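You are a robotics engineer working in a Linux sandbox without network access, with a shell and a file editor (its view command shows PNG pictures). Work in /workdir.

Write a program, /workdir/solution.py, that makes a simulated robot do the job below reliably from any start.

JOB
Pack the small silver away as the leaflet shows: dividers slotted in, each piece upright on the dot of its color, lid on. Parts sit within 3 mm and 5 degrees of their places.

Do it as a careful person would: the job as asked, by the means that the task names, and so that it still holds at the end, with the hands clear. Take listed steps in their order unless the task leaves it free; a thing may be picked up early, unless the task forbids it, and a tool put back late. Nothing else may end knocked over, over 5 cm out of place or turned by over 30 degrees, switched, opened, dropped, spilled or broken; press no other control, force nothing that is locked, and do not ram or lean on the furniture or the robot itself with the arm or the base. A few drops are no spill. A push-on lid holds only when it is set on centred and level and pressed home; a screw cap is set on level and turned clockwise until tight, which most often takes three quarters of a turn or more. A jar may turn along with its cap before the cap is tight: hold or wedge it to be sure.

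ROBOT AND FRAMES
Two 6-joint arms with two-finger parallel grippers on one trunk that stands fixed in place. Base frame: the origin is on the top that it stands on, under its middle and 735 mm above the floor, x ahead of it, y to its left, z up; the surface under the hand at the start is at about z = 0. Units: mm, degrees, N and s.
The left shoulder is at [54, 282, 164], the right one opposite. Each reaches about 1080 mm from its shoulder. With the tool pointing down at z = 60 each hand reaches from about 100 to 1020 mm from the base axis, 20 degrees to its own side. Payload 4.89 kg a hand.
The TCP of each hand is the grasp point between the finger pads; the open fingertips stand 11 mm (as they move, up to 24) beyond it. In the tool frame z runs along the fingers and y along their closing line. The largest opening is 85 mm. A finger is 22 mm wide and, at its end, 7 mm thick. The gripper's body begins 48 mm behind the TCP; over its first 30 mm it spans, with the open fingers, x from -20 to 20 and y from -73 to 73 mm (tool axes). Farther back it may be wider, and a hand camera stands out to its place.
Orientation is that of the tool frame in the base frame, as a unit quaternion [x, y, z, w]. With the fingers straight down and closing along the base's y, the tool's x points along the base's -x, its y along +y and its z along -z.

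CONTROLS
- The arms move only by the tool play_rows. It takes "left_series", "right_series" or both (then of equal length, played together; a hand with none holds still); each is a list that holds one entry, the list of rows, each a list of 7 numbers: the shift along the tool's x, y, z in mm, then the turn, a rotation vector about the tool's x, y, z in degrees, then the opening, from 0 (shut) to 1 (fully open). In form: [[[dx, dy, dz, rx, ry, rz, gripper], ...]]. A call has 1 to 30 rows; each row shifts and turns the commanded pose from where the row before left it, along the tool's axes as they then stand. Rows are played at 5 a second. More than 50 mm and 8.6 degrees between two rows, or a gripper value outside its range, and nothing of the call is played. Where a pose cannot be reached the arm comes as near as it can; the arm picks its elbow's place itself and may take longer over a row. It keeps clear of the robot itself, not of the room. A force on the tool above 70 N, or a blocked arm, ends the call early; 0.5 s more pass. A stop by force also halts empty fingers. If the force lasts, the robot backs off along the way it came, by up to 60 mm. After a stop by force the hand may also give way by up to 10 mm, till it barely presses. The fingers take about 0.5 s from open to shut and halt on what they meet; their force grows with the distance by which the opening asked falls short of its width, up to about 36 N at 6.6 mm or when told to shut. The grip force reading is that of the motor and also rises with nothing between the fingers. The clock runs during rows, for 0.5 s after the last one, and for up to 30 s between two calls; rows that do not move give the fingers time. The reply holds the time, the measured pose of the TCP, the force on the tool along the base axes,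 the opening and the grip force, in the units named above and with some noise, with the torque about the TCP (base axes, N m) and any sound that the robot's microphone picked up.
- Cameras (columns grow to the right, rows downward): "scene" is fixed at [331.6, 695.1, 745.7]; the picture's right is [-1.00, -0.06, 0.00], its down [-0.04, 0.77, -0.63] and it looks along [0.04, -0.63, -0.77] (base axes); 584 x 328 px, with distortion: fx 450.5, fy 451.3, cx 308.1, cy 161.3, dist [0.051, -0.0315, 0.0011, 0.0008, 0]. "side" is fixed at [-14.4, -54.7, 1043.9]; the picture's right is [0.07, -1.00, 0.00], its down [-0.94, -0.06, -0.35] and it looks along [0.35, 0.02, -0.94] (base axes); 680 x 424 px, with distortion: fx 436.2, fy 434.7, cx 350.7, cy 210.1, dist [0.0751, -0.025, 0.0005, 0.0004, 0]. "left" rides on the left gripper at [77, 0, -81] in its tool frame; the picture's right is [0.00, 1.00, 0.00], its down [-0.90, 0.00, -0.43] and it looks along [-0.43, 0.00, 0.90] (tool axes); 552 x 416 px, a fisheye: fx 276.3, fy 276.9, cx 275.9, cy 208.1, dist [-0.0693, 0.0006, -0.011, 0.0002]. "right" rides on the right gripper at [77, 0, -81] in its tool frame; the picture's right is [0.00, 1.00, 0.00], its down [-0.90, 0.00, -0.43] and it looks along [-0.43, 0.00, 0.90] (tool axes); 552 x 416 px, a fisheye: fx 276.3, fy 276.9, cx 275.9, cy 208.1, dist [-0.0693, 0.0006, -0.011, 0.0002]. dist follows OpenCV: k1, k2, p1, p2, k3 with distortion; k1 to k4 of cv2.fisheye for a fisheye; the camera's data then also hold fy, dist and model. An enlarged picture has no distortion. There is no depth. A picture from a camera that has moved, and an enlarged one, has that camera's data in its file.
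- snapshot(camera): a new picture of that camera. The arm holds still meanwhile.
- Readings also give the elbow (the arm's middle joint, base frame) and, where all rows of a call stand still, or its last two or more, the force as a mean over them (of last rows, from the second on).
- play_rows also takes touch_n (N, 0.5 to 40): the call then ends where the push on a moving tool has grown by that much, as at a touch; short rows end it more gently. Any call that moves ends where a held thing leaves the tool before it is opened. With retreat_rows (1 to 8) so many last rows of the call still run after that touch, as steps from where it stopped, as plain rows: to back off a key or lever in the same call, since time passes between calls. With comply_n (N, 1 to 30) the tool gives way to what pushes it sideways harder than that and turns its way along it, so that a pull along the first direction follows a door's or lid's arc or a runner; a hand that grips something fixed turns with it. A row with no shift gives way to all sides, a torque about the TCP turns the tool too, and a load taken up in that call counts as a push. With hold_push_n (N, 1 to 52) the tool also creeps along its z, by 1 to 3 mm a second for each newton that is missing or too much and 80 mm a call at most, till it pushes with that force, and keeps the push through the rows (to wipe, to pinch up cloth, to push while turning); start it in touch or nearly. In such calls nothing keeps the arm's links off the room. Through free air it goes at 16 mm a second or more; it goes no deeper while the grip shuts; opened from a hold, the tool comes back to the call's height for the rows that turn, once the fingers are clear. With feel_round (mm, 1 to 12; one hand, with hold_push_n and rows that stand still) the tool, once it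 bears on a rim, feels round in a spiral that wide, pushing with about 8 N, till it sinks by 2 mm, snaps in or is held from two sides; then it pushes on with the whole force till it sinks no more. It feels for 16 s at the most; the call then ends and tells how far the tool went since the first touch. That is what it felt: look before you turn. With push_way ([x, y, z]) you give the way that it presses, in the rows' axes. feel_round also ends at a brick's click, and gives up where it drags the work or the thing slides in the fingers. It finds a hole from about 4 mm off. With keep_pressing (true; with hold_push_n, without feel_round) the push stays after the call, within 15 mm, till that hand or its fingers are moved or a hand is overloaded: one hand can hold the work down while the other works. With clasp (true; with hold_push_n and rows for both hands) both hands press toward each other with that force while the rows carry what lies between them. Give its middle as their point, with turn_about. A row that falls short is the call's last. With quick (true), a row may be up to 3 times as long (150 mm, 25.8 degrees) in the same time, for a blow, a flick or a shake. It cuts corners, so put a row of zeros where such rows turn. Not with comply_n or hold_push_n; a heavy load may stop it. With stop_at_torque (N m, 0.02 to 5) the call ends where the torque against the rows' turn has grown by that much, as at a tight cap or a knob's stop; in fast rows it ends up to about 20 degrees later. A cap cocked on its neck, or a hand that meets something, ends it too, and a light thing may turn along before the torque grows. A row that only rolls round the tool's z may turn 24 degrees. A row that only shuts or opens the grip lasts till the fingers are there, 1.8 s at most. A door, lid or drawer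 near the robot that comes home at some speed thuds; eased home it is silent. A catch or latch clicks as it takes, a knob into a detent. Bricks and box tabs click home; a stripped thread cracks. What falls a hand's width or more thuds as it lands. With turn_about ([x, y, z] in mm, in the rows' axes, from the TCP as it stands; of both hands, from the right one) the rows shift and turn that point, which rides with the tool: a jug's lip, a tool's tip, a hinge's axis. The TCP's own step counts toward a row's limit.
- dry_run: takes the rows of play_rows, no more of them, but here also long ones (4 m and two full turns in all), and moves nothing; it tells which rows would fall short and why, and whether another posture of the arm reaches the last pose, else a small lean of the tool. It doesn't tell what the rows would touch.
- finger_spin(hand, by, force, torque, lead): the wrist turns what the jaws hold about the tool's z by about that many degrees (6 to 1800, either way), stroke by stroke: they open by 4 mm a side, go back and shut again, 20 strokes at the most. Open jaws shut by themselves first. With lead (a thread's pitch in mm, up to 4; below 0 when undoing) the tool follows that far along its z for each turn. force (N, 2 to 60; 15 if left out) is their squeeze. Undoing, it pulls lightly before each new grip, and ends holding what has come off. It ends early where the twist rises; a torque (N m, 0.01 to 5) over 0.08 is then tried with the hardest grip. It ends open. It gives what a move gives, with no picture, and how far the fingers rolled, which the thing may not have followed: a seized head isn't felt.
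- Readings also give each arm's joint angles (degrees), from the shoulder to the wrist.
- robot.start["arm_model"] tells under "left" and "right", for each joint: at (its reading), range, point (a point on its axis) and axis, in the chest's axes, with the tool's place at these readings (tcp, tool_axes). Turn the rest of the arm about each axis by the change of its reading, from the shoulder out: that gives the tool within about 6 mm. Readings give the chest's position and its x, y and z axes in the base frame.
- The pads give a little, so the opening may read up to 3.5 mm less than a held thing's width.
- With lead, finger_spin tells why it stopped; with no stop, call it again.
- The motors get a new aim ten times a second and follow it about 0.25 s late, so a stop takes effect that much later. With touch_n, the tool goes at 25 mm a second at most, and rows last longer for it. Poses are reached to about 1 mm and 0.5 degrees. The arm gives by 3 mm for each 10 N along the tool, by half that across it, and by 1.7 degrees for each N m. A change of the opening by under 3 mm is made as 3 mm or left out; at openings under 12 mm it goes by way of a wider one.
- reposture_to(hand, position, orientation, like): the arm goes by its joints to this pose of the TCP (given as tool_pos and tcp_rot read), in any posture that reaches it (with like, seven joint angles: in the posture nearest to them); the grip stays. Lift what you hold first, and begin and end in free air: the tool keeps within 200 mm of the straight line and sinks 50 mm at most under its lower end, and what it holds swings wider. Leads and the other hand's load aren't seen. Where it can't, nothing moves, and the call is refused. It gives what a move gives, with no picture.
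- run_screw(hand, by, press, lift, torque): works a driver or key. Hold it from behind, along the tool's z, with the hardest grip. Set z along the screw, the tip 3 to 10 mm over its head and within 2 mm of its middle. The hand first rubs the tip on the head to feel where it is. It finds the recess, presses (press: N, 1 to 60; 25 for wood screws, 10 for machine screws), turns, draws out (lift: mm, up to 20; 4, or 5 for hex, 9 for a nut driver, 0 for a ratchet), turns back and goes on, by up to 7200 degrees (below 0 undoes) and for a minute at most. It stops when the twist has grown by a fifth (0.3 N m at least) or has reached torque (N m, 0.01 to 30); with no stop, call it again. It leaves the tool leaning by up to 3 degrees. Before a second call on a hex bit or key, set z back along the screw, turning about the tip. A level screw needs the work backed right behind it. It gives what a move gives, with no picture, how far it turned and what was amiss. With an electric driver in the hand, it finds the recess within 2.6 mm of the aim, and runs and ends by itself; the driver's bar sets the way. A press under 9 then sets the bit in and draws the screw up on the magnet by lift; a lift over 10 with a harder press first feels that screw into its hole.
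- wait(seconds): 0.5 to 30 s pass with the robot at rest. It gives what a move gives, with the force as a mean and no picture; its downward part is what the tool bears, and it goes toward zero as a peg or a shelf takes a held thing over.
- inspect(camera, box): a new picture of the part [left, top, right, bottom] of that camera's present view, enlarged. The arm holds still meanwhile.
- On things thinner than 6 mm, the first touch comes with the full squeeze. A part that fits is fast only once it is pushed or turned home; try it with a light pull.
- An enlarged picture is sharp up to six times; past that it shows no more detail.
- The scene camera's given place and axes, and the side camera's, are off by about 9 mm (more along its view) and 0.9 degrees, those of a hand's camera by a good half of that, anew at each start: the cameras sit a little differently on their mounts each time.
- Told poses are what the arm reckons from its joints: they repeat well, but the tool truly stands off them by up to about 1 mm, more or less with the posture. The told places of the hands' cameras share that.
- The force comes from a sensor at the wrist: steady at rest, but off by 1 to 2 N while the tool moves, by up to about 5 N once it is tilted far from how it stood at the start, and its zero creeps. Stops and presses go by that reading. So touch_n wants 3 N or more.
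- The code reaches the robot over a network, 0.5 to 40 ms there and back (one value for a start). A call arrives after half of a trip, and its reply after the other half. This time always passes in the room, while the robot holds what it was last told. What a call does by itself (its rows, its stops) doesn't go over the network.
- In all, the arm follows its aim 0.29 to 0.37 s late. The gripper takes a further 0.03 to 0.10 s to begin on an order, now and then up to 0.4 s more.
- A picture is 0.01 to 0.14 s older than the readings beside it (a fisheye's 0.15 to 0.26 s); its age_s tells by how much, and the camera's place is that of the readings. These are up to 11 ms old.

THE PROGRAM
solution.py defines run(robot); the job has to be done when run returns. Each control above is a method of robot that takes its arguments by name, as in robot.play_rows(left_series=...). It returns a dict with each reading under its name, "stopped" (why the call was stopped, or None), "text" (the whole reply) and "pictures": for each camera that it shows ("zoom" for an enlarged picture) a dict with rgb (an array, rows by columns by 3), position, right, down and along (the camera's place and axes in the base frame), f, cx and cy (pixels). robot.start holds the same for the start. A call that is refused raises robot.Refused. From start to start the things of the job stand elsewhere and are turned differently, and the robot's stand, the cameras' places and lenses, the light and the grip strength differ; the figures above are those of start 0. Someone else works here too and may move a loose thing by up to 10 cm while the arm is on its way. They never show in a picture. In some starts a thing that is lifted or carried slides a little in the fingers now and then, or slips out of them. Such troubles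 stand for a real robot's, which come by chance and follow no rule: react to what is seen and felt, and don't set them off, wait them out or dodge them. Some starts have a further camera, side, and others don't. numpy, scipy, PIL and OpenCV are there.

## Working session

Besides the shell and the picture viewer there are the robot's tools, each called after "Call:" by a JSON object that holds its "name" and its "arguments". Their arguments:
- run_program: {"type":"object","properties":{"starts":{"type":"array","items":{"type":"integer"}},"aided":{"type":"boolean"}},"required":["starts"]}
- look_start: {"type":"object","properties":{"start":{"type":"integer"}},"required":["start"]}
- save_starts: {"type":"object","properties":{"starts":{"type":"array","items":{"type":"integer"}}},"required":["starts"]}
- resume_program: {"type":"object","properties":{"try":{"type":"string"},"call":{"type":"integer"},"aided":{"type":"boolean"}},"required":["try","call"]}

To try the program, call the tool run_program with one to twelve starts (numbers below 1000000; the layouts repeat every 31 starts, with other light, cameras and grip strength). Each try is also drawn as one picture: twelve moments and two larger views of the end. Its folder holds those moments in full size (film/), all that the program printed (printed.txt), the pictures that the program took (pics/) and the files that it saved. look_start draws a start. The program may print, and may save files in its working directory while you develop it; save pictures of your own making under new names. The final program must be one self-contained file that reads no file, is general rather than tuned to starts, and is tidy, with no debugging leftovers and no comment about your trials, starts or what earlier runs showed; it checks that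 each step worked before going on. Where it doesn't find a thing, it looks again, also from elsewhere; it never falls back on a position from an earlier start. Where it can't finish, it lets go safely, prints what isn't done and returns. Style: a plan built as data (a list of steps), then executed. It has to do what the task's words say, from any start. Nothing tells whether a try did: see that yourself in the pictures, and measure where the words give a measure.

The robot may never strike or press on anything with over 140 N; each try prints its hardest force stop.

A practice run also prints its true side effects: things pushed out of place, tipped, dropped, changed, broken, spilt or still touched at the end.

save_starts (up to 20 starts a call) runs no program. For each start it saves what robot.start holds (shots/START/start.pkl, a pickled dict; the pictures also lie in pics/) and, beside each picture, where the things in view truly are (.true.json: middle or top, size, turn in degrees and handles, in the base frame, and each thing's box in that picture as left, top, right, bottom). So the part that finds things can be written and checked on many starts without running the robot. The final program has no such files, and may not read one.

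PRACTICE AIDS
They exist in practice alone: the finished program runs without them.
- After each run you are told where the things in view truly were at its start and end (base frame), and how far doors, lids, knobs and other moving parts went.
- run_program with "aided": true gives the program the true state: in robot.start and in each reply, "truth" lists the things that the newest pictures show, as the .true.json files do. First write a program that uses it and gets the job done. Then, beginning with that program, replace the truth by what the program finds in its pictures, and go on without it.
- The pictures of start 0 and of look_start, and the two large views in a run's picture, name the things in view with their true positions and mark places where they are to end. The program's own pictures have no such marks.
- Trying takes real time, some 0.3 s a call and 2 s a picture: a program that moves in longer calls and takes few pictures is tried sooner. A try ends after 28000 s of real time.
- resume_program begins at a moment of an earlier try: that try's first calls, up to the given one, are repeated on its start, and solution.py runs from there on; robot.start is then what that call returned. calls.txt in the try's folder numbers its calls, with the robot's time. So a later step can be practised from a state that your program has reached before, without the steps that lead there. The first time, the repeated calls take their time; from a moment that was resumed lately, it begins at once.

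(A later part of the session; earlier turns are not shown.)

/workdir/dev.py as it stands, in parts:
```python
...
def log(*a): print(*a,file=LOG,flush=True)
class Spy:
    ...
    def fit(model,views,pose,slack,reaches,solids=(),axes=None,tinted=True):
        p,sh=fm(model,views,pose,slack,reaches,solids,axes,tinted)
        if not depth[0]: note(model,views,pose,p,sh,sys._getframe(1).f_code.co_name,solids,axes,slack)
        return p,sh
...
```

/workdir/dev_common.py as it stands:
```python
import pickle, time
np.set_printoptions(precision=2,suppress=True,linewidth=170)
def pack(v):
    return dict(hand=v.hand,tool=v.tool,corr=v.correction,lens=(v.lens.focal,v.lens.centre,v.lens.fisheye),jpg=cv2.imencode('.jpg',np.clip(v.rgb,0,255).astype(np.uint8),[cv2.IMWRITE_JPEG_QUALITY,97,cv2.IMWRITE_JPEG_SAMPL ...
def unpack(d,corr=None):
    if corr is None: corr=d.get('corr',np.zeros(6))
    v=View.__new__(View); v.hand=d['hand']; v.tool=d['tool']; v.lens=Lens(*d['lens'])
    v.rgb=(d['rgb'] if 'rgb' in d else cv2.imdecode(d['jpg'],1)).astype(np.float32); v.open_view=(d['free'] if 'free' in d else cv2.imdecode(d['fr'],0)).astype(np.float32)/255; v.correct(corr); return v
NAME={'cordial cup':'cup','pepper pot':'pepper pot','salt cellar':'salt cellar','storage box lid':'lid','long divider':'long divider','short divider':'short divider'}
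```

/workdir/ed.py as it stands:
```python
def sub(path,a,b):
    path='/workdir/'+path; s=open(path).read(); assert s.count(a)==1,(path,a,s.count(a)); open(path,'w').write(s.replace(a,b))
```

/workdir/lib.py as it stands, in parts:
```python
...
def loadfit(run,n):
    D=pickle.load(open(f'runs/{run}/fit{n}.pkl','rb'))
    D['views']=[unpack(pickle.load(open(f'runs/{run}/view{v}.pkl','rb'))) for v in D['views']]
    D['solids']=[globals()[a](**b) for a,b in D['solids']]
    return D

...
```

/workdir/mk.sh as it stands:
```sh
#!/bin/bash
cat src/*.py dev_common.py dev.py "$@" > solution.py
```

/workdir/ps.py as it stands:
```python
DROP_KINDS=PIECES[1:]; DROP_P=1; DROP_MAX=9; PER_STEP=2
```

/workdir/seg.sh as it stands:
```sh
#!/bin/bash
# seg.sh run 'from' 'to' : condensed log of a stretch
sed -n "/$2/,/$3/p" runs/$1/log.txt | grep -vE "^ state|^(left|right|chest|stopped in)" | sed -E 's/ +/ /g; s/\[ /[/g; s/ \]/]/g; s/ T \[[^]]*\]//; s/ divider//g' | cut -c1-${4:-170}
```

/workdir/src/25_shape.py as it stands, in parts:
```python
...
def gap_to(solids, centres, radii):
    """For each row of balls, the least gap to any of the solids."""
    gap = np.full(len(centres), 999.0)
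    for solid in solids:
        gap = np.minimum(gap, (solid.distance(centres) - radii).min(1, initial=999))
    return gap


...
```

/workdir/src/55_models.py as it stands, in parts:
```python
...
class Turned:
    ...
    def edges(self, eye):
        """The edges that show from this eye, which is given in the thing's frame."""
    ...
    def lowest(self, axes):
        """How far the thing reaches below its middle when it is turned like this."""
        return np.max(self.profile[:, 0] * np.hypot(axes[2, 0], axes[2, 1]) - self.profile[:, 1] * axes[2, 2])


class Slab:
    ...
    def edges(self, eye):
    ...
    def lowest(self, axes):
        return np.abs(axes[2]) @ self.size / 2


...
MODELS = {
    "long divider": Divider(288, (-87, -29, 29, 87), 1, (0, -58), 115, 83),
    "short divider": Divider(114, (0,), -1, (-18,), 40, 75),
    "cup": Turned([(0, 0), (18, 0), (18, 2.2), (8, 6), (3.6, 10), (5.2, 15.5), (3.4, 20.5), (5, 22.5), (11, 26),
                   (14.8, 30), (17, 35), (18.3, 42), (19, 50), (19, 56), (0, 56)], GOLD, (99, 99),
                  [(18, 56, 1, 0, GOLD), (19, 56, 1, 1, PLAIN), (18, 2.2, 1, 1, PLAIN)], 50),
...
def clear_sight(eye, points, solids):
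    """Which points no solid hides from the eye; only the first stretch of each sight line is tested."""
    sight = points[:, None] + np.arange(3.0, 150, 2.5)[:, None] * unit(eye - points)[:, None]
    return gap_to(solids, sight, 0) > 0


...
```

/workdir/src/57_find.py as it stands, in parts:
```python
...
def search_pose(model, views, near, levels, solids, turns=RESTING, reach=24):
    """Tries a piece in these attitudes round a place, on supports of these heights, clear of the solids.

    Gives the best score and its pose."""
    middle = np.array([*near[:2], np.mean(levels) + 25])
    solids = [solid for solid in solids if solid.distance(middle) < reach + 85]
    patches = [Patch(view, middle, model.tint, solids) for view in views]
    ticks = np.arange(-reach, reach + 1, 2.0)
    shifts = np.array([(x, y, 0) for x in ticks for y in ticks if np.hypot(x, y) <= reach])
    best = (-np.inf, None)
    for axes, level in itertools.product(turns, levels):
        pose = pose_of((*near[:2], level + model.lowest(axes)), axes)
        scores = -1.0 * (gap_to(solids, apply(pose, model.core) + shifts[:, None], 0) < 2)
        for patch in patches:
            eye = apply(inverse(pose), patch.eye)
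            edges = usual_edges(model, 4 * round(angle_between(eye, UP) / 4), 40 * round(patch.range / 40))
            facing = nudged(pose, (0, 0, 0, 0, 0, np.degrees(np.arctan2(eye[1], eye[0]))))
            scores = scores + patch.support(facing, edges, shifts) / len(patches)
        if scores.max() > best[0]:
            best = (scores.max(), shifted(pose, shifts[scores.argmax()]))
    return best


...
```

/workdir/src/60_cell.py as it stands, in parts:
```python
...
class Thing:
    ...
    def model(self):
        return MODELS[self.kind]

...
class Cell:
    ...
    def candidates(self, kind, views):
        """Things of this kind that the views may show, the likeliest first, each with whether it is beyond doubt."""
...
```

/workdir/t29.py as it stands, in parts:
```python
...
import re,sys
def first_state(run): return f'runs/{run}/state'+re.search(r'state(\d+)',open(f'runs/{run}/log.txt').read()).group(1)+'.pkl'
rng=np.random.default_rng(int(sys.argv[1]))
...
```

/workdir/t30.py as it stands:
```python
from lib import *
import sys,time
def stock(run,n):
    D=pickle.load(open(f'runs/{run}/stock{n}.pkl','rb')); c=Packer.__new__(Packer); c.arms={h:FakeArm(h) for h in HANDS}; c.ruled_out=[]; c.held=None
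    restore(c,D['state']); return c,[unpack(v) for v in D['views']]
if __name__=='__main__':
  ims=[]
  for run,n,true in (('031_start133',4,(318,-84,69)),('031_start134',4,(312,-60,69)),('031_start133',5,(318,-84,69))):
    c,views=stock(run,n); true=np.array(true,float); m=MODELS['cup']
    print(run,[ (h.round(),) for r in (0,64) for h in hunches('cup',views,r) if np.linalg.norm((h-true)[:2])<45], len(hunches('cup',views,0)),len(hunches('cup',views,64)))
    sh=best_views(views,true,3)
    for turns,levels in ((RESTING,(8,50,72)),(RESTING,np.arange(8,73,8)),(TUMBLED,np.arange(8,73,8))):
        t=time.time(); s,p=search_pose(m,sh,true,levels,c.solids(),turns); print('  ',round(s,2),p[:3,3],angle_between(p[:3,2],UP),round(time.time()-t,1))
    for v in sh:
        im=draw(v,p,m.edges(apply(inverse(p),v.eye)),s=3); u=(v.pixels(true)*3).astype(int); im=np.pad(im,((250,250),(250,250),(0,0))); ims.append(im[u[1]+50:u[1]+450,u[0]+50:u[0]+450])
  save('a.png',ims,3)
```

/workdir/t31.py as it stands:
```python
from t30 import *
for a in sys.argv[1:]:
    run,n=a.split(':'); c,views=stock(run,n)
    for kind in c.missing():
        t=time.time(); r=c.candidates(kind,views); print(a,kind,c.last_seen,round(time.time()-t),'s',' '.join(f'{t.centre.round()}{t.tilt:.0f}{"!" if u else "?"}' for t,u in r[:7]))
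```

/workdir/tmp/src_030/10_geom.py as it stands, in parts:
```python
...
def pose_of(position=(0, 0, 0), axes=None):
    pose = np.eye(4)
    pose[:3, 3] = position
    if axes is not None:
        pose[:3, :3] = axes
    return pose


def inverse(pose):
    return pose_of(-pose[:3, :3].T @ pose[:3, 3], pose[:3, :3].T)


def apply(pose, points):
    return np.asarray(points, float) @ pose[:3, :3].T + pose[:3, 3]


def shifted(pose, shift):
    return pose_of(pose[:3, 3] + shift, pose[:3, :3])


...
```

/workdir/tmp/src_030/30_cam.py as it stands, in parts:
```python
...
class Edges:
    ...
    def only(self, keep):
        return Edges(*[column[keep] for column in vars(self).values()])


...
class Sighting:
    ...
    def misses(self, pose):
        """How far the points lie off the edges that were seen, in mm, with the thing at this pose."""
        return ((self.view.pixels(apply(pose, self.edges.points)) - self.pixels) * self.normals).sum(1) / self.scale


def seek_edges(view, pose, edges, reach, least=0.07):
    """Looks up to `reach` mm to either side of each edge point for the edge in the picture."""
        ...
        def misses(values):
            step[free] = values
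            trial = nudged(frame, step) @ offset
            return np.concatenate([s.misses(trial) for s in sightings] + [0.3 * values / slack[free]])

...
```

```bash
cd /workdir && for a in 032_start134:5 032_start134:6 033_start134:1 033_start134:3 033_start134:5 032_start135:6 031_start134:4; do python3 t31.py $a & done; wait
```

```text
033_start134:5 cup [200. 144.  39.] 431 s [212. -72.  39.]90? [214. -74.  39.]90? [190.   4.  79.]90? [190.   2.  79.]90? [190.  22.  95.]90? [190.  -4.  95.]90? [268.  14.  69.]32?
031_start134:4 cup [258.46 -16.27 149.69] 511 s [310. -60.  70.]32? [308. -60.  72.]32? [186. -12.  87.]90? [186. -12.  87.]90? [314. -58.  70.]32? [286.  -4.  76.]76? [310. -60.  69.]90?
033_start134:3 cup [200. 144.  39.] 567 s [278.  64.  68.]48? [214.  66.  68.]48? [270.  30.  85.]32? [202. 104.  86.]105? [202. 104.  86.]105? [256.   8.  77.]32? [256.   8.  77.]32?
032_start134:5 cup [306.65  19.6  159.98] 576 s [166.  56.  47.]76? [288.  50.  79.]90? [226.  54.  68.]17? [222. 126.  73.]62? [288.  50.  79.]90? [246. -18.  68.]48? [260. -10.  96.]180?
Still running in the background as job /tmp/bash_jobs.1000/c9ab489c366a (pid 9994).
```

```bash
cd /workdir && sleep 100; cat /tmp/bash_jobs.1000/c9ab489c366a/stdout; ls runs/033_start134 | grep stock; ls runs/032_start133 | grep stock; cat > t37.py <<'E'
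from t30 import *
import cProfile,pstats
c,views=stock('031_start134',4)
pr=cProfile.Profile(); pr.enable()
r=c.candidates('cup',views)
pr.disable(); pstats.Stats(pr).sort_stats('cumtime').print_stats(18)
E
timeout 450 python3 t37.py | cut -c1-150
```

```text
033_start134:5 cup [200. 144.  39.] 431 s [212. -72.  39.]90? [214. -74.  39.]90? [190.   4.  79.]90? [190.   2.  79.]90? [190.  22.  95.]90? [190.  -4.  95.]90? [268.  14.  69.]32?
031_start134:4 cup [258.46 -16.27 149.69] 511 s [310. -60.  70.]32? [308. -60.  72.]32? [186. -12.  87.]90? [186. -12.  87.]90? [314. -58.  70.]32? [286.  -4.  76.]76? [310. -60.  69.]90?
033_start134:3 cup [200. 144.  39.] 567 s [278.  64.  68.]48? [214.  66.  68.]48? [270.  30.  85.]32? [202. 104.  86.]105? [202. 104.  86.]105? [256.   8.  77.]32? [256.   8.  77.]32?
032_start134:5 cup [306.65  19.6  159.98] 576 s [166.  56.  47.]76? [288.  50.  79.]90? [226.  54.  68.]17? [222. 126.  73.]62? [288.  50.  79.]90? [246. -18.  68.]48? [260. -10.  96.]180?
032_start134:6 cup [306.65  19.6  159.98] 604 s [280. -58.  62.]105? [194.   6.  68.]48? [192.   4.  77.]32? [264. -20.  79.]90? [262. -22.  79.]90? [194. 146.  63.]90? [274.  64.  81.]62?
033_start134:1 cup [282.95 -54.35  47.12] 623 s [188.  38.  87.]90? [188.  38.  95.]90? [190.  34.  79.]90? [190.  22.  95.]90? [282. -54.  46.]105? [268. -14.  92.]125? [254.   0.  81.]62?
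032_start135:6 cup [138.98 -27.15  26.95] 649 s [254.  34.  84.]48? [270.  12.  92.]48? [136. -32.  39.]76? [250. -18.  89.]62? [282.  58.  68.]48? [162. -26.  49.]150? [206.  68.  87.]90?
stock1.pkl
stock2.pkl
stock3.pkl
stock4.pkl
stock5.pkl
stock6.pkl
stock1.pkl
stock2.pkl
stock3.pkl
stock4.pkl
stock5.pkl
stock6.pkl
stock7.pkl
stock8.pkl
         20076709 function calls (20076681 primitive calls) in 174.256 seconds

   Ordered by: cumulative time
   List reduced from 285 to 18 due to restriction <18>

   ncalls  tottime  percall  cumtime  percall filename:lineno(function)
        1    0.000    0.000  174.257  174.257 <string>:1648(candidates)
        1    0.001    0.001  174.257  174.257 <string>:1624(piece_candidates)
      129    0.005    0.000  173.604    1.346 <string>:1626(search)
       47    2.961    0.063  173.338    3.688 <string>:1224(search_pose)
    26683    2.141    0.000  103.387    0.004 <string>:310(gap_to)
   202837    8.320    0.000   61.073    0.000 <string>:263(distance)
    69990   14.443    0.000   50.026    0.001 <string>:1180(support)
      125    0.391    0.003   41.408    0.331 <string>:1157(__init__)
  1366098   41.001    0.000   41.001    0.000 {method 'reduce' of 'numpy.ufunc' objects}
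     1690    0.715    0.000   37.164    0.022 <string>:1068(clear_sight)
   556450   33.072    0.000   33.282    0.000 <string>:71(apply)
   186649   14.405    0.000   31.670    0.000 <string>:279(distance)
   229688    0.236    0.000   21.781    0.000 {method 'max' of 'numpy.ndarray' objects}
   209970   14.648    0.000   14.648    0.000 {method 'take' of 'numpy.ndarray' objects}
   386925    0.326    0.000    8.343    0.000 {method 'min' of 'numpy.ndarray' objects}
```

```bash
cd /workdir && python3 - <<'E'
from ed import sub
sub('src/57_find.py','''        pose = pose_of((*near[:2], level + model.lowest(axes)), axes)
        scores = -1.0 * (gap_to(solids, apply(pose, model.core) + shifts[:, None], 0) < 2)
''','''        pose, scores = pose_of((*near[:2], level + model.lowest(axes)), axes), 0
''')
sub('src/57_find.py','''        if scores.max() > best[0]:
            best = (scores.max(), shifted(pose, shifts[scores.argmax()]))
''','''        if scores.max() > best[0]:
            scores -= gap_to(solids, apply(pose, model.core) + shifts[:, None], 0) < 2
            best = max(best, (scores.max(), shifted(pose, shifts[scores.argmax()])), key=lambda entry: entry[0])
''')
E
timeout 450 python3 t37.py | cut -c1-150
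```

```text
         13715931 function calls (13715903 primitive calls) in 75.088 seconds

   Ordered by: cumulative time
   List reduced from 286 to 18 due to restriction <18>

   ncalls  tottime  percall  cumtime  percall filename:lineno(function)
        1    0.000    0.000   75.089   75.089 <string>:1648(candidates)
        1    0.001    0.001   75.089   75.089 <string>:1624(piece_candidates)
      129    0.003    0.000   74.362    0.576 <string>:1626(search)
       47    1.339    0.028   74.132    1.577 <string>:1224(search_pose)
      125    0.309    0.002   33.740    0.270 <string>:1157(__init__)
     2571    0.343    0.000   31.265    0.012 <string>:310(gap_to)
     1690    0.590    0.000   30.333    0.018 <string>:1068(clear_sight)
    69990    9.692    0.000   29.827    0.000 <string>:1180(support)
    21963    2.935    0.000   21.507    0.001 <string>:263(distance)
   656041   16.407    0.000   16.407    0.000 {method 'reduce' of 'numpy.ufunc' objects}
    49081    0.065    0.000    9.825    0.000 {method 'max' of 'numpy.ndarray' objects}
    18947    5.043    0.000    8.638    0.000 <string>:279(distance)
   183762    7.793    0.000    7.862    0.000 <string>:71(apply)
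   209970    6.682    0.000    6.682    0.000 {method 'take' of 'numpy.ndarray' objects}
    70115    0.490    0.000    2.823    0.000 <string>:94(angle_between)
```

```bash
cd /workdir && ./mk.sh drop3.py ps.py
```

```text
(no output)
```

Call:
{"name": "run_program", "arguments": {"starts": [136,137], "aided": true}}

```text
start 136: the program ran to its end; ended at 3834 s after 2296 calls; force stops 0; side effects: none; picture: runs/034_start136/film.png
truly, at the start (base frame, mm): long divider middle [315.0, 257.0, 23.0], turned 0.0 degrees; short divider middle [240.0, 317.0, 23.0], turned 0.0 degrees; short divider middle [240.0, 377.0, 23.0], turned 0.0 degrees; short divider middle [390.0, 317.0, 23.0], turned 0.0 degrees; short divider middle [390.0, 377.0, 23.0], turned 0.0 degrees; salt cellar middle [232.0, -212.0, 32.0], turned -2.0 degrees; cordial cup middle [112.0, 159.0, 28.0], turned 69.0 degrees; cordial cup middle [527.0, -252.0, 19.0], turned 87.0 degrees; cordial cup middle [351.0, -158.0, 36.0], turned -90.0 degrees; pepper pot middle [229.0, -141.0, 36.0], turned 6.0 degrees; pepper pot middle [458.0, -305.0, 36.0], turned -156.0 degrees; cordial cup middle [116.0, -282.0, 18.0], turned -95.0 degrees; cordial cup middle [168.0, -347.0, 36.0], turned 22.0 degrees; cordial cup middle [116.0, -159.0, 19.0], turned -87.0 degrees; salt cellar middle [429.0, -158.0, 32.0], turned -90.0 degrees; storage box lid middle [403.0, 47.0, 52.0], turned -90.0 degrees
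truly, at the end (base frame, mm): long divider middle [235.0, 48.0, 35.0], turned -90.0 degrees; short divider middle [235.0, -39.0, 35.0], turned 0.0 degrees; short divider middle [235.0, 76.0, 35.0], turned 0.0 degrees; short divider middle [235.0, 18.0, 35.0], turned 0.0 degrees; short divider middle [235.0, 134.0, 35.0], turned 0.0 degrees; salt cellar middle [205.0, -70.0, 44.0], turned 91.0 degrees; cordial cup middle [205.0, -11.0, 48.0], turned 44.0 degrees; cordial cup middle [265.0, 105.0, 48.0], turned 60.0 degrees; cordial cup middle [264.0, -11.0, 48.0], turned -63.0 degrees; pepper pot middle [205.0, 163.0, 48.0], turned 105.0 degrees; pepper pot middle [265.0, -70.0, 48.0], turned -120.0 degrees; cordial cup middle [206.0, 105.0, 48.0], turned -134.0 degrees; cordial cup middle [205.0, 47.0, 48.0], turned 82.0 degrees; cordial cup middle [264.0, 47.0, 48.0], turned -33.0 degrees; salt cellar middle [265.0, 162.0, 44.0], turned -72.0 degrees; storage box lid middle [235.0, 47.0, 63.0], turned -90.0 degrees
STOP 263 stopped in row 7 (right hand): the held thing left the tool; the commanded pose is now the measured one
pack short divider 1 of 4: the right arm was stopped in row 7 (right hand): the held thing left the tool; the commanded pose is now the measured one
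pack short divider 3 of 4: the short divider has slid in the fingers
STOP 773 stopped in row 8 (right hand): the held thing left the tool; the commanded pose is now the measured one
pack cup 4 of 6: the right arm was stopped in row 8 (right hand): the held thing left the tool; the commanded pose is now the measured one
pack pepper pot 1 of 2: INJECTED drop at [258. -96. 130.] lid False box True
pack pepper pot 1 of 2: INJECTED drop at [ 291. -105.  133.] lid False box True
pack pepper pot 2 of 2: INJECTED drop at [231. 166. 146.] lid False box True
pack pepper pot 2 of 2: INJECTED drop at [274. 161. 135.] lid False box True
pack pepper pot 2 of 2: not found: pepper pot
pack salt cellar 1 of 2: INJECTED drop at [219. -99. 126.] lid False box True
pack salt cellar 1 of 2: INJECTED drop at [ 250. -100.  131.] lid False box True
pack salt cellar 2 of 2: the salt cellar is not between the fingers
pack salt cellar 2 of 2: the salt cellar is not between the fingers
pack salt cellar 2 of 2: INJECTED drop at [357. -52. 155.] lid True box False
pack salt cellar 2 of 2: the salt cellar is not between the fingers
pack salt cellar 2 of 2: the salt cellar is not between the fingers
pack salt cellar 2 of 2: INJECTED drop at [355. -96. 144.] lid True box False
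The box is packed and its lid is on.

start 137: the program ran to its end; ended at 2638 s after 1703 calls; force stops 0; side effects: none; picture: runs/034_start137/film.png
truly, at the start (base frame, mm): long divider middle [315.0, 257.0, 23.0], turned 0.0 degrees; short divider middle [240.0, 317.0, 23.0], turned 0.0 degrees; short divider middle [240.0, 377.0, 23.0], turned 0.0 degrees; short divider middle [390.0, 317.0, 23.0], turned 0.0 degrees; short divider middle [390.0, 377.0, 23.0], turned 0.0 degrees; salt cellar middle [111.0, -198.0, 24.0], turned -131.0 degrees; cordial cup middle [9.0, -239.0, 28.0], turned -85.0 degrees; cordial cup middle [413.0, -323.0, 36.0], turned -93.0 degrees; cordial cup middle [351.0, -158.0, 36.0], turned -90.0 degrees; pepper pot middle [269.0, -217.0, 36.0], turned 88.0 degrees; pepper pot middle [425.0, -257.0, 36.0], turned 179.0 degrees; cordial cup middle [80.0, 77.0, 28.0], turned 161.0 degrees; cordial cup middle [179.0, -335.0, 36.0], turned 132.0 degrees; cordial cup middle [330.0, -220.0, 36.0], turned 178.0 degrees; salt cellar middle [411.0, -161.0, 32.0], turned 71.0 degrees; storage box lid middle [403.0, 47.0, 52.0], turned -90.0 degrees
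truly, at the end (base frame, mm): long divider middle [236.0, 47.0, 35.0], turned -90.0 degrees; short divider middle [236.0, -40.0, 35.0], turned 0.0 degrees; short divider middle [236.0, 76.0, 35.0], turned 0.0 degrees; short divider middle [236.0, 18.0, 35.0], turned 0.0 degrees; short divider middle [236.0, 134.0, 35.0], turned 0.0 degrees; salt cellar middle [205.0, -69.0, 44.0], turned -134.0 degrees; cordial cup middle [264.0, 47.0, 48.0], turned -147.0 degrees; cordial cup middle [205.0, 105.0, 48.0], turned -82.0 degrees; cordial cup middle [265.0, -10.0, 48.0], turned -87.0 degrees; pepper pot middle [265.0, -70.0, 48.0], turned 27.0 degrees; pepper pot middle [205.0, 163.0, 48.0], turned -13.0 degrees; cordial cup middle [205.0, -11.0, 48.0], turned 143.0 degrees; cordial cup middle [265.0, 105.0, 48.0], turned 95.0 degrees; cordial cup middle [204.0, 47.0, 48.0], turned 180.0 degrees; salt cellar middle [265.0, 163.0, 44.0], turned -87.0 degrees; storage box lid middle [235.0, 47.0, 63.0], turned -90.0 degrees
pack long divider 1 of 1: the long divider has slid in the fingers
pack cup 5 of 6: the cup is not between the fingers
pack cup 6 of 6: a cup is not where it was
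pack pepper pot 1 of 2: INJECTED drop at [265. -69. 130.] lid False box True
pack pepper pot 1 of 2: INJECTED drop at [265. -69. 130.] lid False box True
pack pepper pot 2 of 2: INJECTED drop at [342.  72. 187.] lid True box False
pack pepper pot 2 of 2: INJECTED drop at [205. 163. 130.] lid False box True
pack salt cellar 1 of 2: INJECTED drop at [193. -92. 127.] lid False box True
pack salt cellar 2 of 2: INJECTED drop at [397. -55. 131.] lid True box False
pack salt cellar 2 of 2: the salt cellar is not between the fingers
pack salt cellar 2 of 2: INJECTED drop at [292. 164. 143.] lid False box True
The box is packed and its lid is on.
```

```bash
cd /workdir; ./seg.sh 034_start136 "== pack salt cellar 2" "== check" 200 | head -150
```

```text
== pack salt cellar 2 of 2 c1892 2871s
 fit242 c1898 measure salt cellar sh=0.49 at=[299.9 -171.8 26.6] mv=1.5/1.2 t=89.8 y=-90.6 err=[0.9 0.2 -1.4] tt=89
 fit243 c1898 measure salt cellar sh=0.47 at=[299.9 -171.8 26.6] mv=1.4/1.1 t=89.9 y=-90.6 err=[0.9 0.2 -1.4] tt=89
 fit244 c1904 measure salt cellar sh=0.46 at=[299.4 -171.2 27.6] mv=1.0/1.9 t=88.9 y=-90.8 err=[0.4 0.8 -0.4] tt=89
 fit245 c1904 measure salt cellar sh=0.46 at=[299.4 -171.2 27.6] mv=1.0/1.9 t=88.9 y=-90.7 err=[0.4 0.8 -0.4] tt=89
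 fit246 c1904 brought_to_rest salt cellar sh=0.41 at=[299.6 -171.2 28.] mv=0.2/0.4 t=90.0 y=-91.9 err=[0.6 0.8 0.] tt=89
 next_move c1904 1.5s salt cellar [299.58 -171.18 28.] tilt 90 -> left cost 9.0/2.6 slant 45 legs 2 goals 1 [264.92 163.33 43.67]
 fit247 c1908 confirm salt cellar sh=0.51 at=[299.3 -173.6 28.] mv=2.4/0.4 t=90.0 y=59.6 err=[0.3 -1.6 0.] tt=89
 fit248 c1918 confirm salt cellar sh=0.70 at=[299.5 -170.2 28.] mv=3.4/0.4 t=90.0 y=59.2 err=[0.5 1.8 0.] tt=89
!! pack salt cellar 2 of 2: the salt cellar is not between the fingers
 fit249 c1926 slab lid sh=0.96 at=[403. 47.3 40.] mv=0.1/0.0 t=0.0 y=-90.0 err=[0. 0.3 0.] tt=0
 fit_box c1935 0.5s [0.26 0.38 0.] 0.06 sh=0.80
 find_box c1935 6.1s [234.93 47.33 20.17] 0.00
 fit250 c1941 measure salt cellar sh=0.50 at=[299.2 -171.5 27.6] mv=0.8/1.7 t=88.9 y=-90.6 err=[0.2 0.5 -0.4] tt=89
 fit251 c1941 measure salt cellar sh=0.51 at=[299.3 -171.5 27.6] mv=0.8/1.8 t=88.9 y=-90.7 err=[0.3 0.5 -0.4] tt=89
 fit252 c1947 measure salt cellar sh=0.46 at=[299.2 -171.5 27.6] mv=0.8/1.8 t=88.7 y=-90.7 err=[0.2 0.5 -0.4] tt=89
 fit253 c1947 measure salt cellar sh=0.46 at=[299.2 -171.5 27.6] mv=0.8/1.8 t=88.7 y=-90.7 err=[0.2 0.5 -0.4] tt=89
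 fit254 c1947 brought_to_rest salt cellar sh=0.44 at=[299.3 -171.5 28.] mv=0.0/0.0 t=90.0 y=-91.4 err=[0.3 0.5 0.] tt=89
 next_move c1947 1.5s salt cellar [299.25 -171.5 28.] tilt 90 -> left cost 9.0/2.7 slant 45 legs 2 goals 1 [264.92 163.33 43.67]
 fit255 c1951 confirm salt cellar sh=0.47 at=[299. -173. 28.] mv=1.5/0.2 t=90.0 y=59.6 err=[0. -1. 0.] tt=89
 fit256 c1961 confirm salt cellar sh=0.72 at=[299.4 -170.1 28.] mv=2.9/0.4 t=90.0 y=59.1 err=[0.4 1.9 0.] tt=89
!! pack salt cellar 2 of 2: the salt cellar is not between the fingers
 fit257 c1969 slab lid sh=0.89 at=[403. 47.5 40.] mv=0.2/0.1 t=0.0 y=-90.0 err=[0. 0.5 0.] tt=0
 fit_box c1978 0.8s [0.51 0.3 0.] 0.06 sh=0.81
 find_box c1978 6.2s [234.93 47.33 20.17] 0.00
 fit258 c1984 measure salt cellar sh=0.41 at=[299.6 -172.1 26.6] mv=1.4/1.8 t=89.9 y=-90.9 err=[0.6 -0.1 -1.4] tt=89
 fit259 c1984 measure salt cellar sh=0.41 at=[299.6 -172.1 26.6] mv=1.4/1.8 t=89.9 y=-90.9 err=[0.6 -0.1 -1.4] tt=89
 fit260 c1990 measure salt cellar sh=0.44 at=[299.6 -171.7 27.8] mv=0.5/1.9 t=88.6 y=-90.7 err=[0.6 0.3 -0.2] tt=89
 fit261 c1990 measure salt cellar sh=0.44 at=[299.6 -171.7 27.8] mv=0.5/2.0 t=88.6 y=-90.7 err=[0.6 0.3 -0.2] tt=89
 fit262 c1990 brought_to_rest salt cellar sh=0.39 at=[299.6 -171.4 28.] mv=0.2/0.1 t=90.0 y=-91.5 err=[0.6 0.6 0.] tt=89
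 next_move c1990 1.6s salt cellar [299.6 -171.42 28.] tilt 90 -> left cost 9.0/2.7 slant 45 legs 2 goals 1 [264.92 163.33 43.67]
 fit263 c1994 confirm salt cellar sh=0.48 at=[299.2 -172.8 28.] mv=1.4/0.0 t=90.0 y=59.6 err=[0.2 -0.8 0.] tt=89
 pick c2005 9.5s opening 35.5 F [2.1 1.3 -2.4]
!! pack salt cellar 2 of 2: INJECTED drop at [357. -52. 155.] lid True box False
 fit264 c2016 slab lid sh=0.96 at=[403. 47.6 40.] mv=0.1/0.0 t=0.0 y=-90.0 err=[0. 0.6 -0.] tt=0
 fit_box c2025 0.5s [0.17 0.38 0.] 0.05 sh=0.82
 find_box c2025 6.9s [234.93 47.33 20.17] 0.00
 stock14 c2034 3 Counter({'salt cellar': 1})
 candidates c2034 28.6s salt cellar [314. -214. 28.]90!
 fit265 c2040 measure salt cellar sh=0.42 at=[312.8 -214.3 27.1] mv=1.2/5.4 t=84.7 y=29.6 err=[-0.2 0.7 -0.9] tt=85
 fit266 c2040 measure salt cellar sh=0.42 at=[312.8 -214.3 27.1] mv=1.2/5.4 t=84.6 y=29.6 err=[-0.2 0.7 -0.9] tt=85
 fit267 c2046 measure salt cellar sh=0.41 at=[312.8 -214.6 28.1] mv=1.0/5.0 t=85.1 y=29.6 err=[-0.2 0.4 0.1] tt=85
 fit268 c2046 measure salt cellar sh=0.40 at=[312.8 -214.7 28.1] mv=1.0/5.0 t=85.1 y=29.6 err=[-0.2 0.3 0.1] tt=85
 next_move c2046 2.0s salt cellar [312.8 -214.65 28.13] tilt 85 -> left cost 9.2/3.0 slant 45 legs 2 goals 1 [264.92 163.33 43.67]
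 fit269 c2051 confirm salt cellar sh=0.64 at=[312.6 -215. 28.1] mv=0.4/0.0 t=85.1 y=-150.8 err=[-0.4 0. 0.1] tt=85
 fit270 c2061 confirm salt cellar sh=0.36 at=[319.2 -214.3 28.1] mv=6.7/11.7 t=85.1 y=-139.1 err=[6.2 0.7 0.1] tt=85
!! pack salt cellar 2 of 2: the salt cellar is not between the fingers
 fit271 c2069 slab lid sh=0.91 at=[402.7 47.6 40.] mv=0.3/0.0 t=0.0 y=-90.0 err=[-0.3 0.6 -0.] tt=0
 fit_box c2078 0.7s [0.29 0.45 0.] 0.05 sh=0.80
 find_box c2078 7.0s [234.93 47.33 20.17] 0.00
 fit272 c2084 measure salt cellar sh=0.41 at=[312.5 -214.9 27.4] mv=1.1/5.0 t=85.0 y=30.0 err=[-0.5 0.1 -0.6] tt=85
 fit273 c2084 measure salt cellar sh=0.41 at=[312.5 -215. 27.4] mv=1.2/4.9 t=85.1 y=30.0 err=[-0.5 0. -0.6] tt=85
 fit274 c2090 measure salt cellar sh=0.36 at=[313.8 -214.3 27.9] mv=0.6/2.5 t=87.6 y=29.7 err=[0.8 0.7 -0.1] tt=85
 fit275 c2090 measure salt cellar sh=0.43 at=[312.9 -214.9 27.7] mv=0.8/5.7 t=84.3 y=29.7 err=[-0.1 0.1 -0.3] tt=85
 next_move c2090 2.2s salt cellar [312.88 -214.94 27.65] tilt 84 -> left cost 8.5/2.0 slant 45 legs 2 goals 1 [264.92 163.33 43.67]
 fit276 c2094 confirm salt cellar sh=0.67 at=[312.7 -215.2 27.7] mv=0.3/0.1 t=84.3 y=-150.6 err=[-0.3 -0.2 -0.3] tt=85
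 fit277 c2104 confirm salt cellar sh=0.42 at=[319.1 -214.5 27.7] mv=6.5/11.3 t=84.3 y=-139.2 err=[6.1 0.5 -0.3] tt=85
!! pack salt cellar 2 of 2: the salt cellar is not between the fingers
 fit278 c2112 slab lid sh=0.89 at=[402.6 47.5 40.] mv=0.2/0.0 t=0.0 y=-90.0 err=[-0.4 0.5 0.] tt=0
 fit_box c2121 0.5s [0.15 0.43 0.] 0.05 sh=0.79
 find_box c2121 7.1s [234.93 47.33 20.17] 0.00
 fit279 c2127 measure salt cellar sh=0.41 at=[313. -214.5 28.1] mv=0.2/2.0 t=89.1 y=29.1 err=[0. 0.5 0.1] tt=85
 fit280 c2127 measure salt cellar sh=0.41 at=[312.9 -214.4 28.] mv=0.2/3.3 t=88.8 y=28.4 err=[-0.1 0.6 0.] tt=85
 fit281 c2133 measure salt cellar sh=0.39 at=[312.7 -214.8 28.5] mv=0.7/4.7 t=85.4 y=29.6 err=[-0.3 0.2 0.5] tt=85
 fit282 c2133 measure salt cellar sh=0.39 at=[312.7 -214.8 28.5] mv=0.7/4.7 t=85.3 y=29.6 err=[-0.3 0.2 0.5] tt=85
 next_move c2133 2.0s salt cellar [312.73 -214.79 28.52] tilt 85 -> left cost 8.6/2.6 slant 45 legs 2 goals 1 [264.92 163.33 43.67]
 fit283 c2137 confirm salt cellar sh=0.61 at=[313.1 -214.8 28.5] mv=0.4/0.2 t=85.3 y=-151.0 err=[0.1 0.2 0.5] tt=85
 pick c2148 15.1s opening 38.6 F [3.8 0.6 1.]
!! pack salt cellar 2 of 2: INJECTED drop at [355. -96. 144.] lid True box False
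 fit284 c2159 slab lid sh=0.94 at=[402.9 47.4 40.] mv=0.3/0.0 t=0.0 y=-90.0 err=[-0.1 0.4 0.] tt=0
 fit_box c2168 0.8s [0.26 0.33 0.] 0.03 sh=0.77
 find_box c2168 8.1s [234.93 47.33 20.17] 0.00
 stock15 c2177 3 Counter({'salt cellar': 1})
 candidates c2177 30.1s salt cellar [340. -126. 31.5]0!
 fit285 c2183 measure salt cellar sh=0.73 at=[338.3 -127.4 31.3] mv=0.7/0.2 t=0.2 y=-0.0 err=[0.3 0.6 -0.7] tt=0
 fit286 c2183 brought_to_rest salt cellar sh=0.73 at=[338.2 -127.4 31.5] mv=0.1/0.0 t=0.0 y=-113.2 err=[0.2 0.6 -0.5] tt=0
 next_move c2183 1.9s salt cellar [338.25 -127.42 31.5] tilt 0 -> left cost 2.6/1.9 slant 15 legs 4 goals 1 [264.92 163.33 43.67]
 fit287 c2187 confirm salt cellar sh=0.94 at=[338.8 -127.4 31.5] mv=0.5/3.7 t=0.0 y=-109.5 err=[0.8 0.6 -0.5] tt=0
 fit288 c2197 confirm salt cellar sh=1.00 at=[338.7 -127.8 31.5] mv=0.4/0.0 t=0.0 y=-109.5 err=[0.7 0.2 -0.5] tt=0
 pick c2199 15.0s opening 39.4 F [1.5 1.9 0.8]
 fit289 c2203 held salt cellar sh=0.57 at=[265.6 163.4 126.1] mv=0.0/0.0 t=0.3 y=-135.1 err=[-0.4 0.4 0.1] tt=0
 call 2213 {'touch_n': 5} pos [268.3, 166.5, 77.7] F [2.7, 1.6, 2.4] touch []
 lower c2213 10.5s short -0.1 goal [264.92 163.33 43.67] -135.00
 fit290 c2222 measure salt cellar sh=0.70 at=[264.3 162.5 43.8] mv=1.4/0.2 t=0.2 y=-0.0 err=[-0.7 -0.5 -0.2] tt=0
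 fit291 c2222 brought_to_rest salt cellar sh=0.67 at=[264.3 162.5 43.5] mv=0.1/0.0 t=0.0 y=14.8 err=[-0.7 -0.5 -0.5] tt=0
== check the pieces and put the lid on c2222 3226s
```

View /workdir/runs/034_start136/film.png

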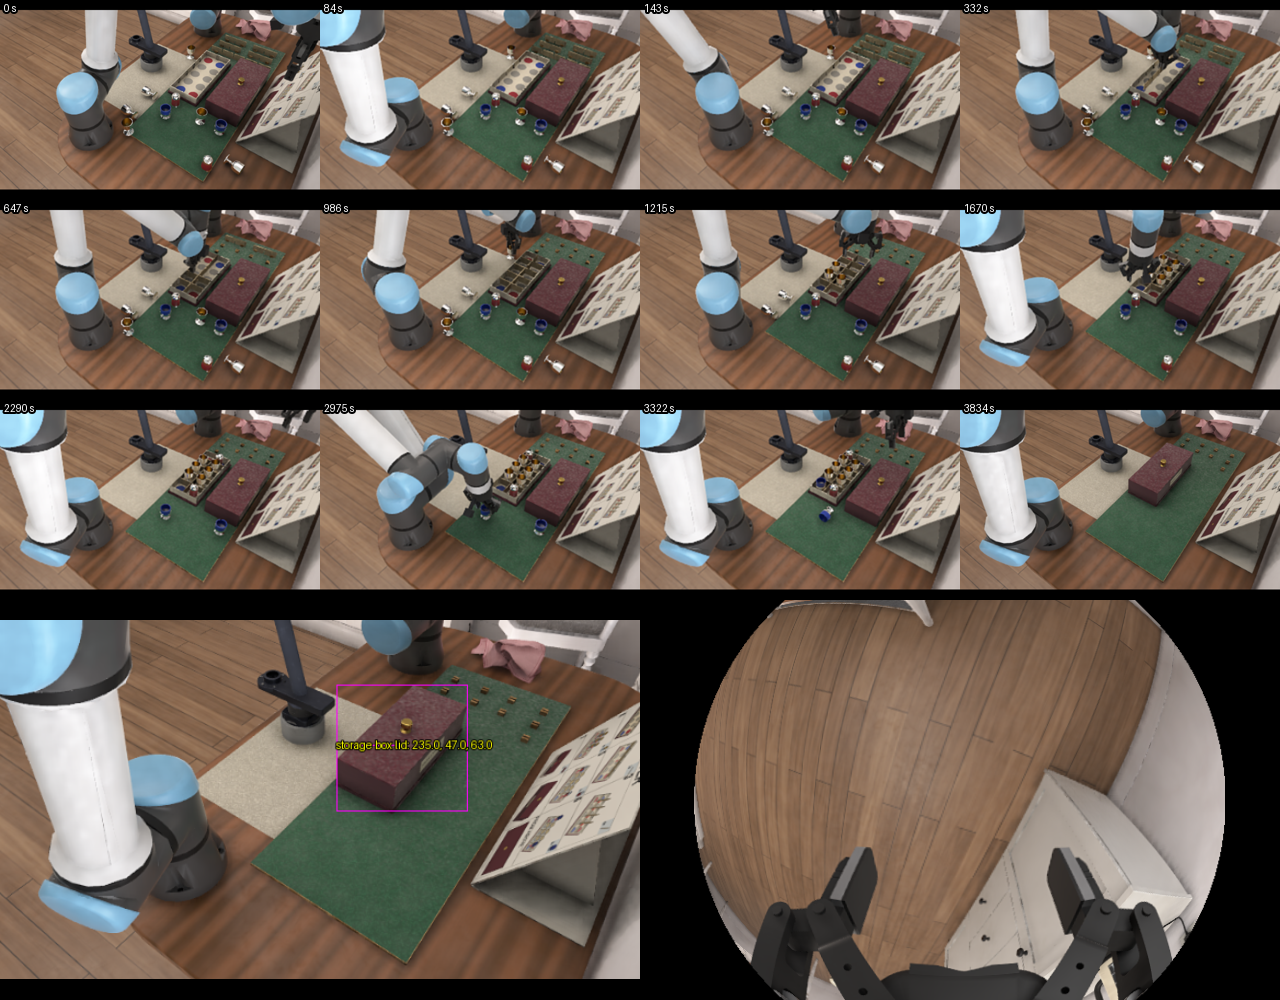

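```bash
cd /workdir && cat vf2.py; python3 vf2.py 034_start136:244 034_start136:269 034_start136:270 034_start136:248
```

```text
from lib import *
import sys
ims=[]
for a in sys.argv[1:]:
    run,n=a.split(':'); D=loadfit(run,n); m=MODELS[D['kind']]
    for v in D['views']:
        im=(255*np.clip(v.rgb/255,0,1)**0.7*(0.6+0.4*v.open_view[...,None])).astype(np.uint8)
        im=draw(v,D['out'],m.edges(apply(inverse(D['out']),v.eye)),im,(255,255,0),1)
        cv2.putText(im,a,(5,20),0,0.6,(255,0,0),2); ims.append(im); print(im.shape)
save('a.png',ims,min(3,len(ims)))
(552, 552, 3)
(552, 552, 3)
(552, 552, 3)
(552, 552, 3)
(552, 552, 3)
(552, 552, 3)
(552, 552, 3)
```

View /workdir/tmp/a.png

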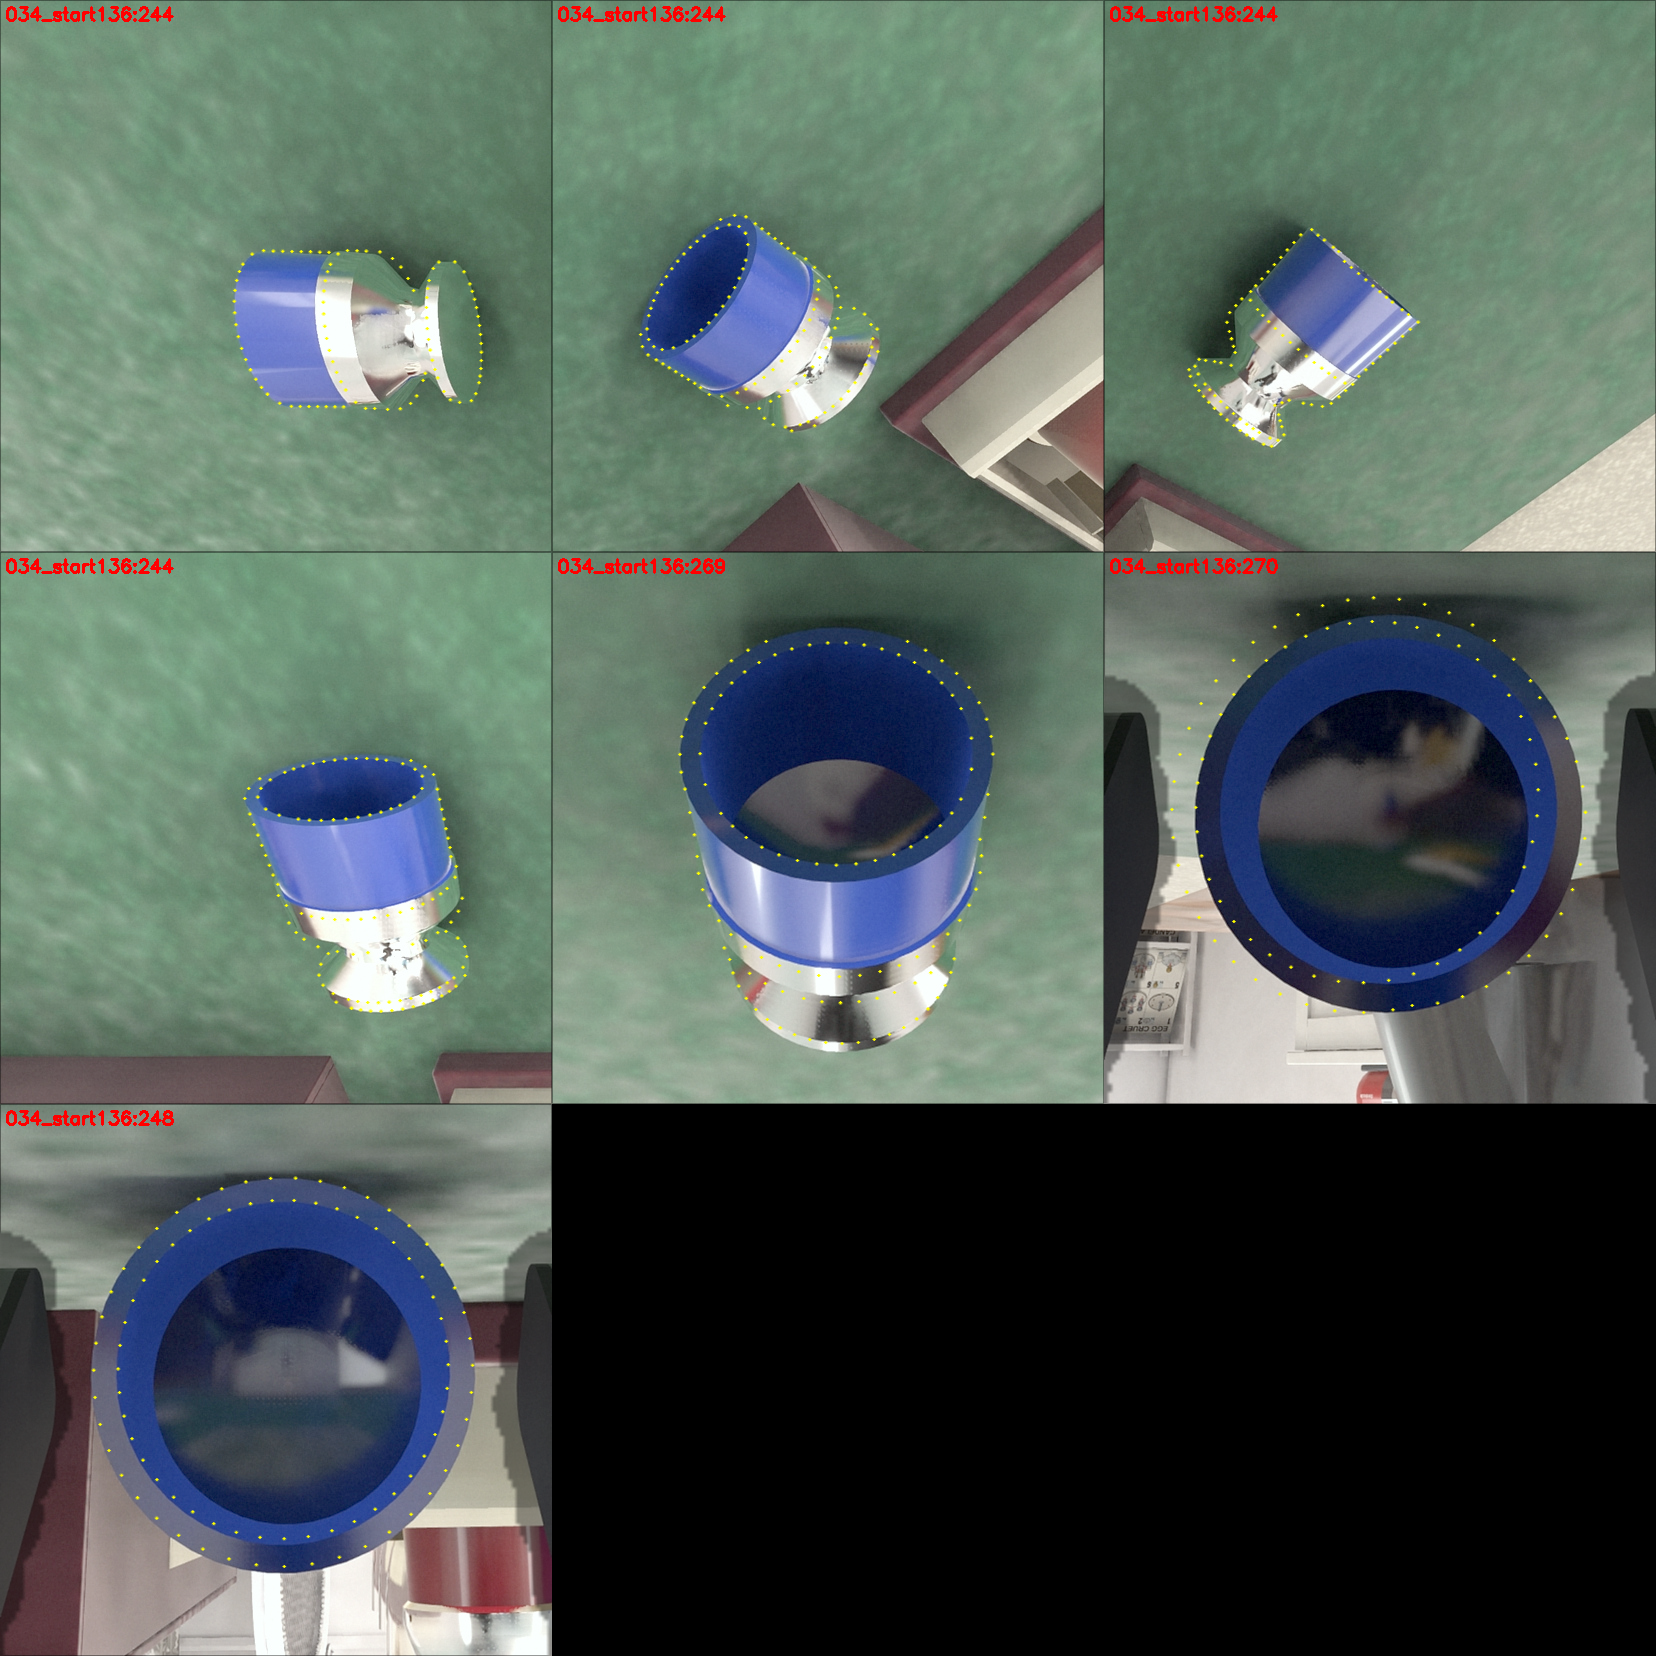

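```bash
cd /workdir && cat > t38.py <<'E'
from lib import *
import sys,re,collections
kind=sys.argv[1]; m=MODELS[kind]
fits=[]
for run in ('034_start136','034_start137','032_start133'):
    for l in open(f'runs/{run}/log.txt'):
        g=re.match(r'\s+fit(\d+) c\d+ (measure) '+kind+r' sh=([\d.]+).* t=([\d.]+)',l)
        if g and float(g[3])>0.35: fits.append((run,g[1],float(g[4])))
print(len(fits))
R=collections.defaultdict(list)
for run,n,t in fits:
    D=loadfit(run,n); p=D['out']
    for v in D['views']:
        e=m.edges(apply(inverse(p),v.eye)); e=e.only(clear_sight(v.eye,apply(p,e.points),D['solids'])) if len(e.points) else e
        s=seek_edges(v,p,e,2.6)
        mi=-s.misses(p)
        isring=(cdist(s.edges.points,m.rings.points).min(1)<1e-6) if len(mi) else []
        for q,r,x in zip(s.edges.points,isring,mi):
            R[('lying' if t>45 else 'up','ring' if r else 'outl',round(q[2]+m.height/2,1) if r else int((q[2]+m.height/2)//2*2),round(np.hypot(*q[:2]),1) if r else 0)].append(x)
for k in sorted(R):
    x=np.array(R[k])
    if len(x)>25: print(k,len(x),'median %.2f'%np.median(x),'q %.2f %.2f'%tuple(np.percentile(x,(25,75))))
E
python3 t38.py "salt cellar"
```

```text
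58
('lying', 'outl', -2, 0) 37 median 0.05 q -0.19 0.17
('lying', 'outl', 0, 0) 1211 median 0.03 q -0.24 0.15
('lying', 'outl', 4, 0) 99 median 0.51 q -2.01 1.31
('lying', 'outl', 8, 0) 103 median -0.25 q -1.48 0.55
('lying', 'outl', 10, 0) 50 median 0.75 q -0.68 1.13
('lying', 'outl', 12, 0) 178 median -0.41 q -1.25 0.77
('lying', 'outl', 14, 0) 221 median -1.26 q -1.53 -0.95
('lying', 'outl', 16, 0) 464 median -1.62 q -2.03 -0.63
('lying', 'outl', 18, 0) 217 median -1.07 q -1.38 -0.86
('lying', 'outl', 20, 0) 127 median -0.61 q -0.97 -0.32
('lying', 'outl', 22, 0) 85 median -0.54 q -1.56 -0.26
('lying', 'outl', 28, 0) 48 median -0.83 q -1.13 -0.33
('lying', 'outl', 30, 0) 162 median -0.62 q -0.85 -0.27
('lying', 'outl', 32, 0) 192 median -0.57 q -0.80 -0.34
('lying', 'outl', 34, 0) 189 median -0.50 q -0.76 -0.30
('lying', 'outl', 36, 0) 193 median -0.41 q -0.69 -0.23
('lying', 'outl', 40, 0) 190 median -0.36 q -0.62 -0.15
('lying', 'outl', 42, 0) 192 median -0.29 q -0.48 -0.07
('lying', 'outl', 44, 0) 188 median -0.16 q -0.41 0.03
('lying', 'outl', 46, 0) 1098 median -0.02 q -0.21 0.05
('lying', 'ring', np.float64(2.5), np.float64(18.0)) 1438 median 0.01 q -2.25 0.45
('lying', 'ring', np.float64(26.0), np.float64(20.0)) 1403 median -1.85 q -2.28 -1.18
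('lying', 'ring', np.float64(47.0), np.float64(17.0)) 1242 median 0.15 q -0.05 1.29
('up', 'outl', 16, 0) 103 median -1.13 q -1.19 -1.03
('up', 'outl', 18, 0) 235 median -0.97 q -1.18 -0.86
('up', 'outl', 40, 0) 41 median -0.65 q -0.85 -0.26
('up', 'outl', 42, 0) 36 median -0.15 q -0.38 -0.04
('up', 'outl', 44, 0) 31 median 0.02 q -0.04 0.18
('up', 'outl', 46, 0) 1298 median 0.02 q -0.03 0.10
('up', 'ring', np.float64(2.5), np.float64(18.0)) 780 median 0.01 q -0.11 0.12
('up', 'ring', np.float64(26.0), np.float64(20.0)) 1146 median -0.66 q -1.05 -0.40
('up', 'ring', np.float64(47.0), np.float64(17.0)) 2269 median -0.10 q -0.19 -0.03
```

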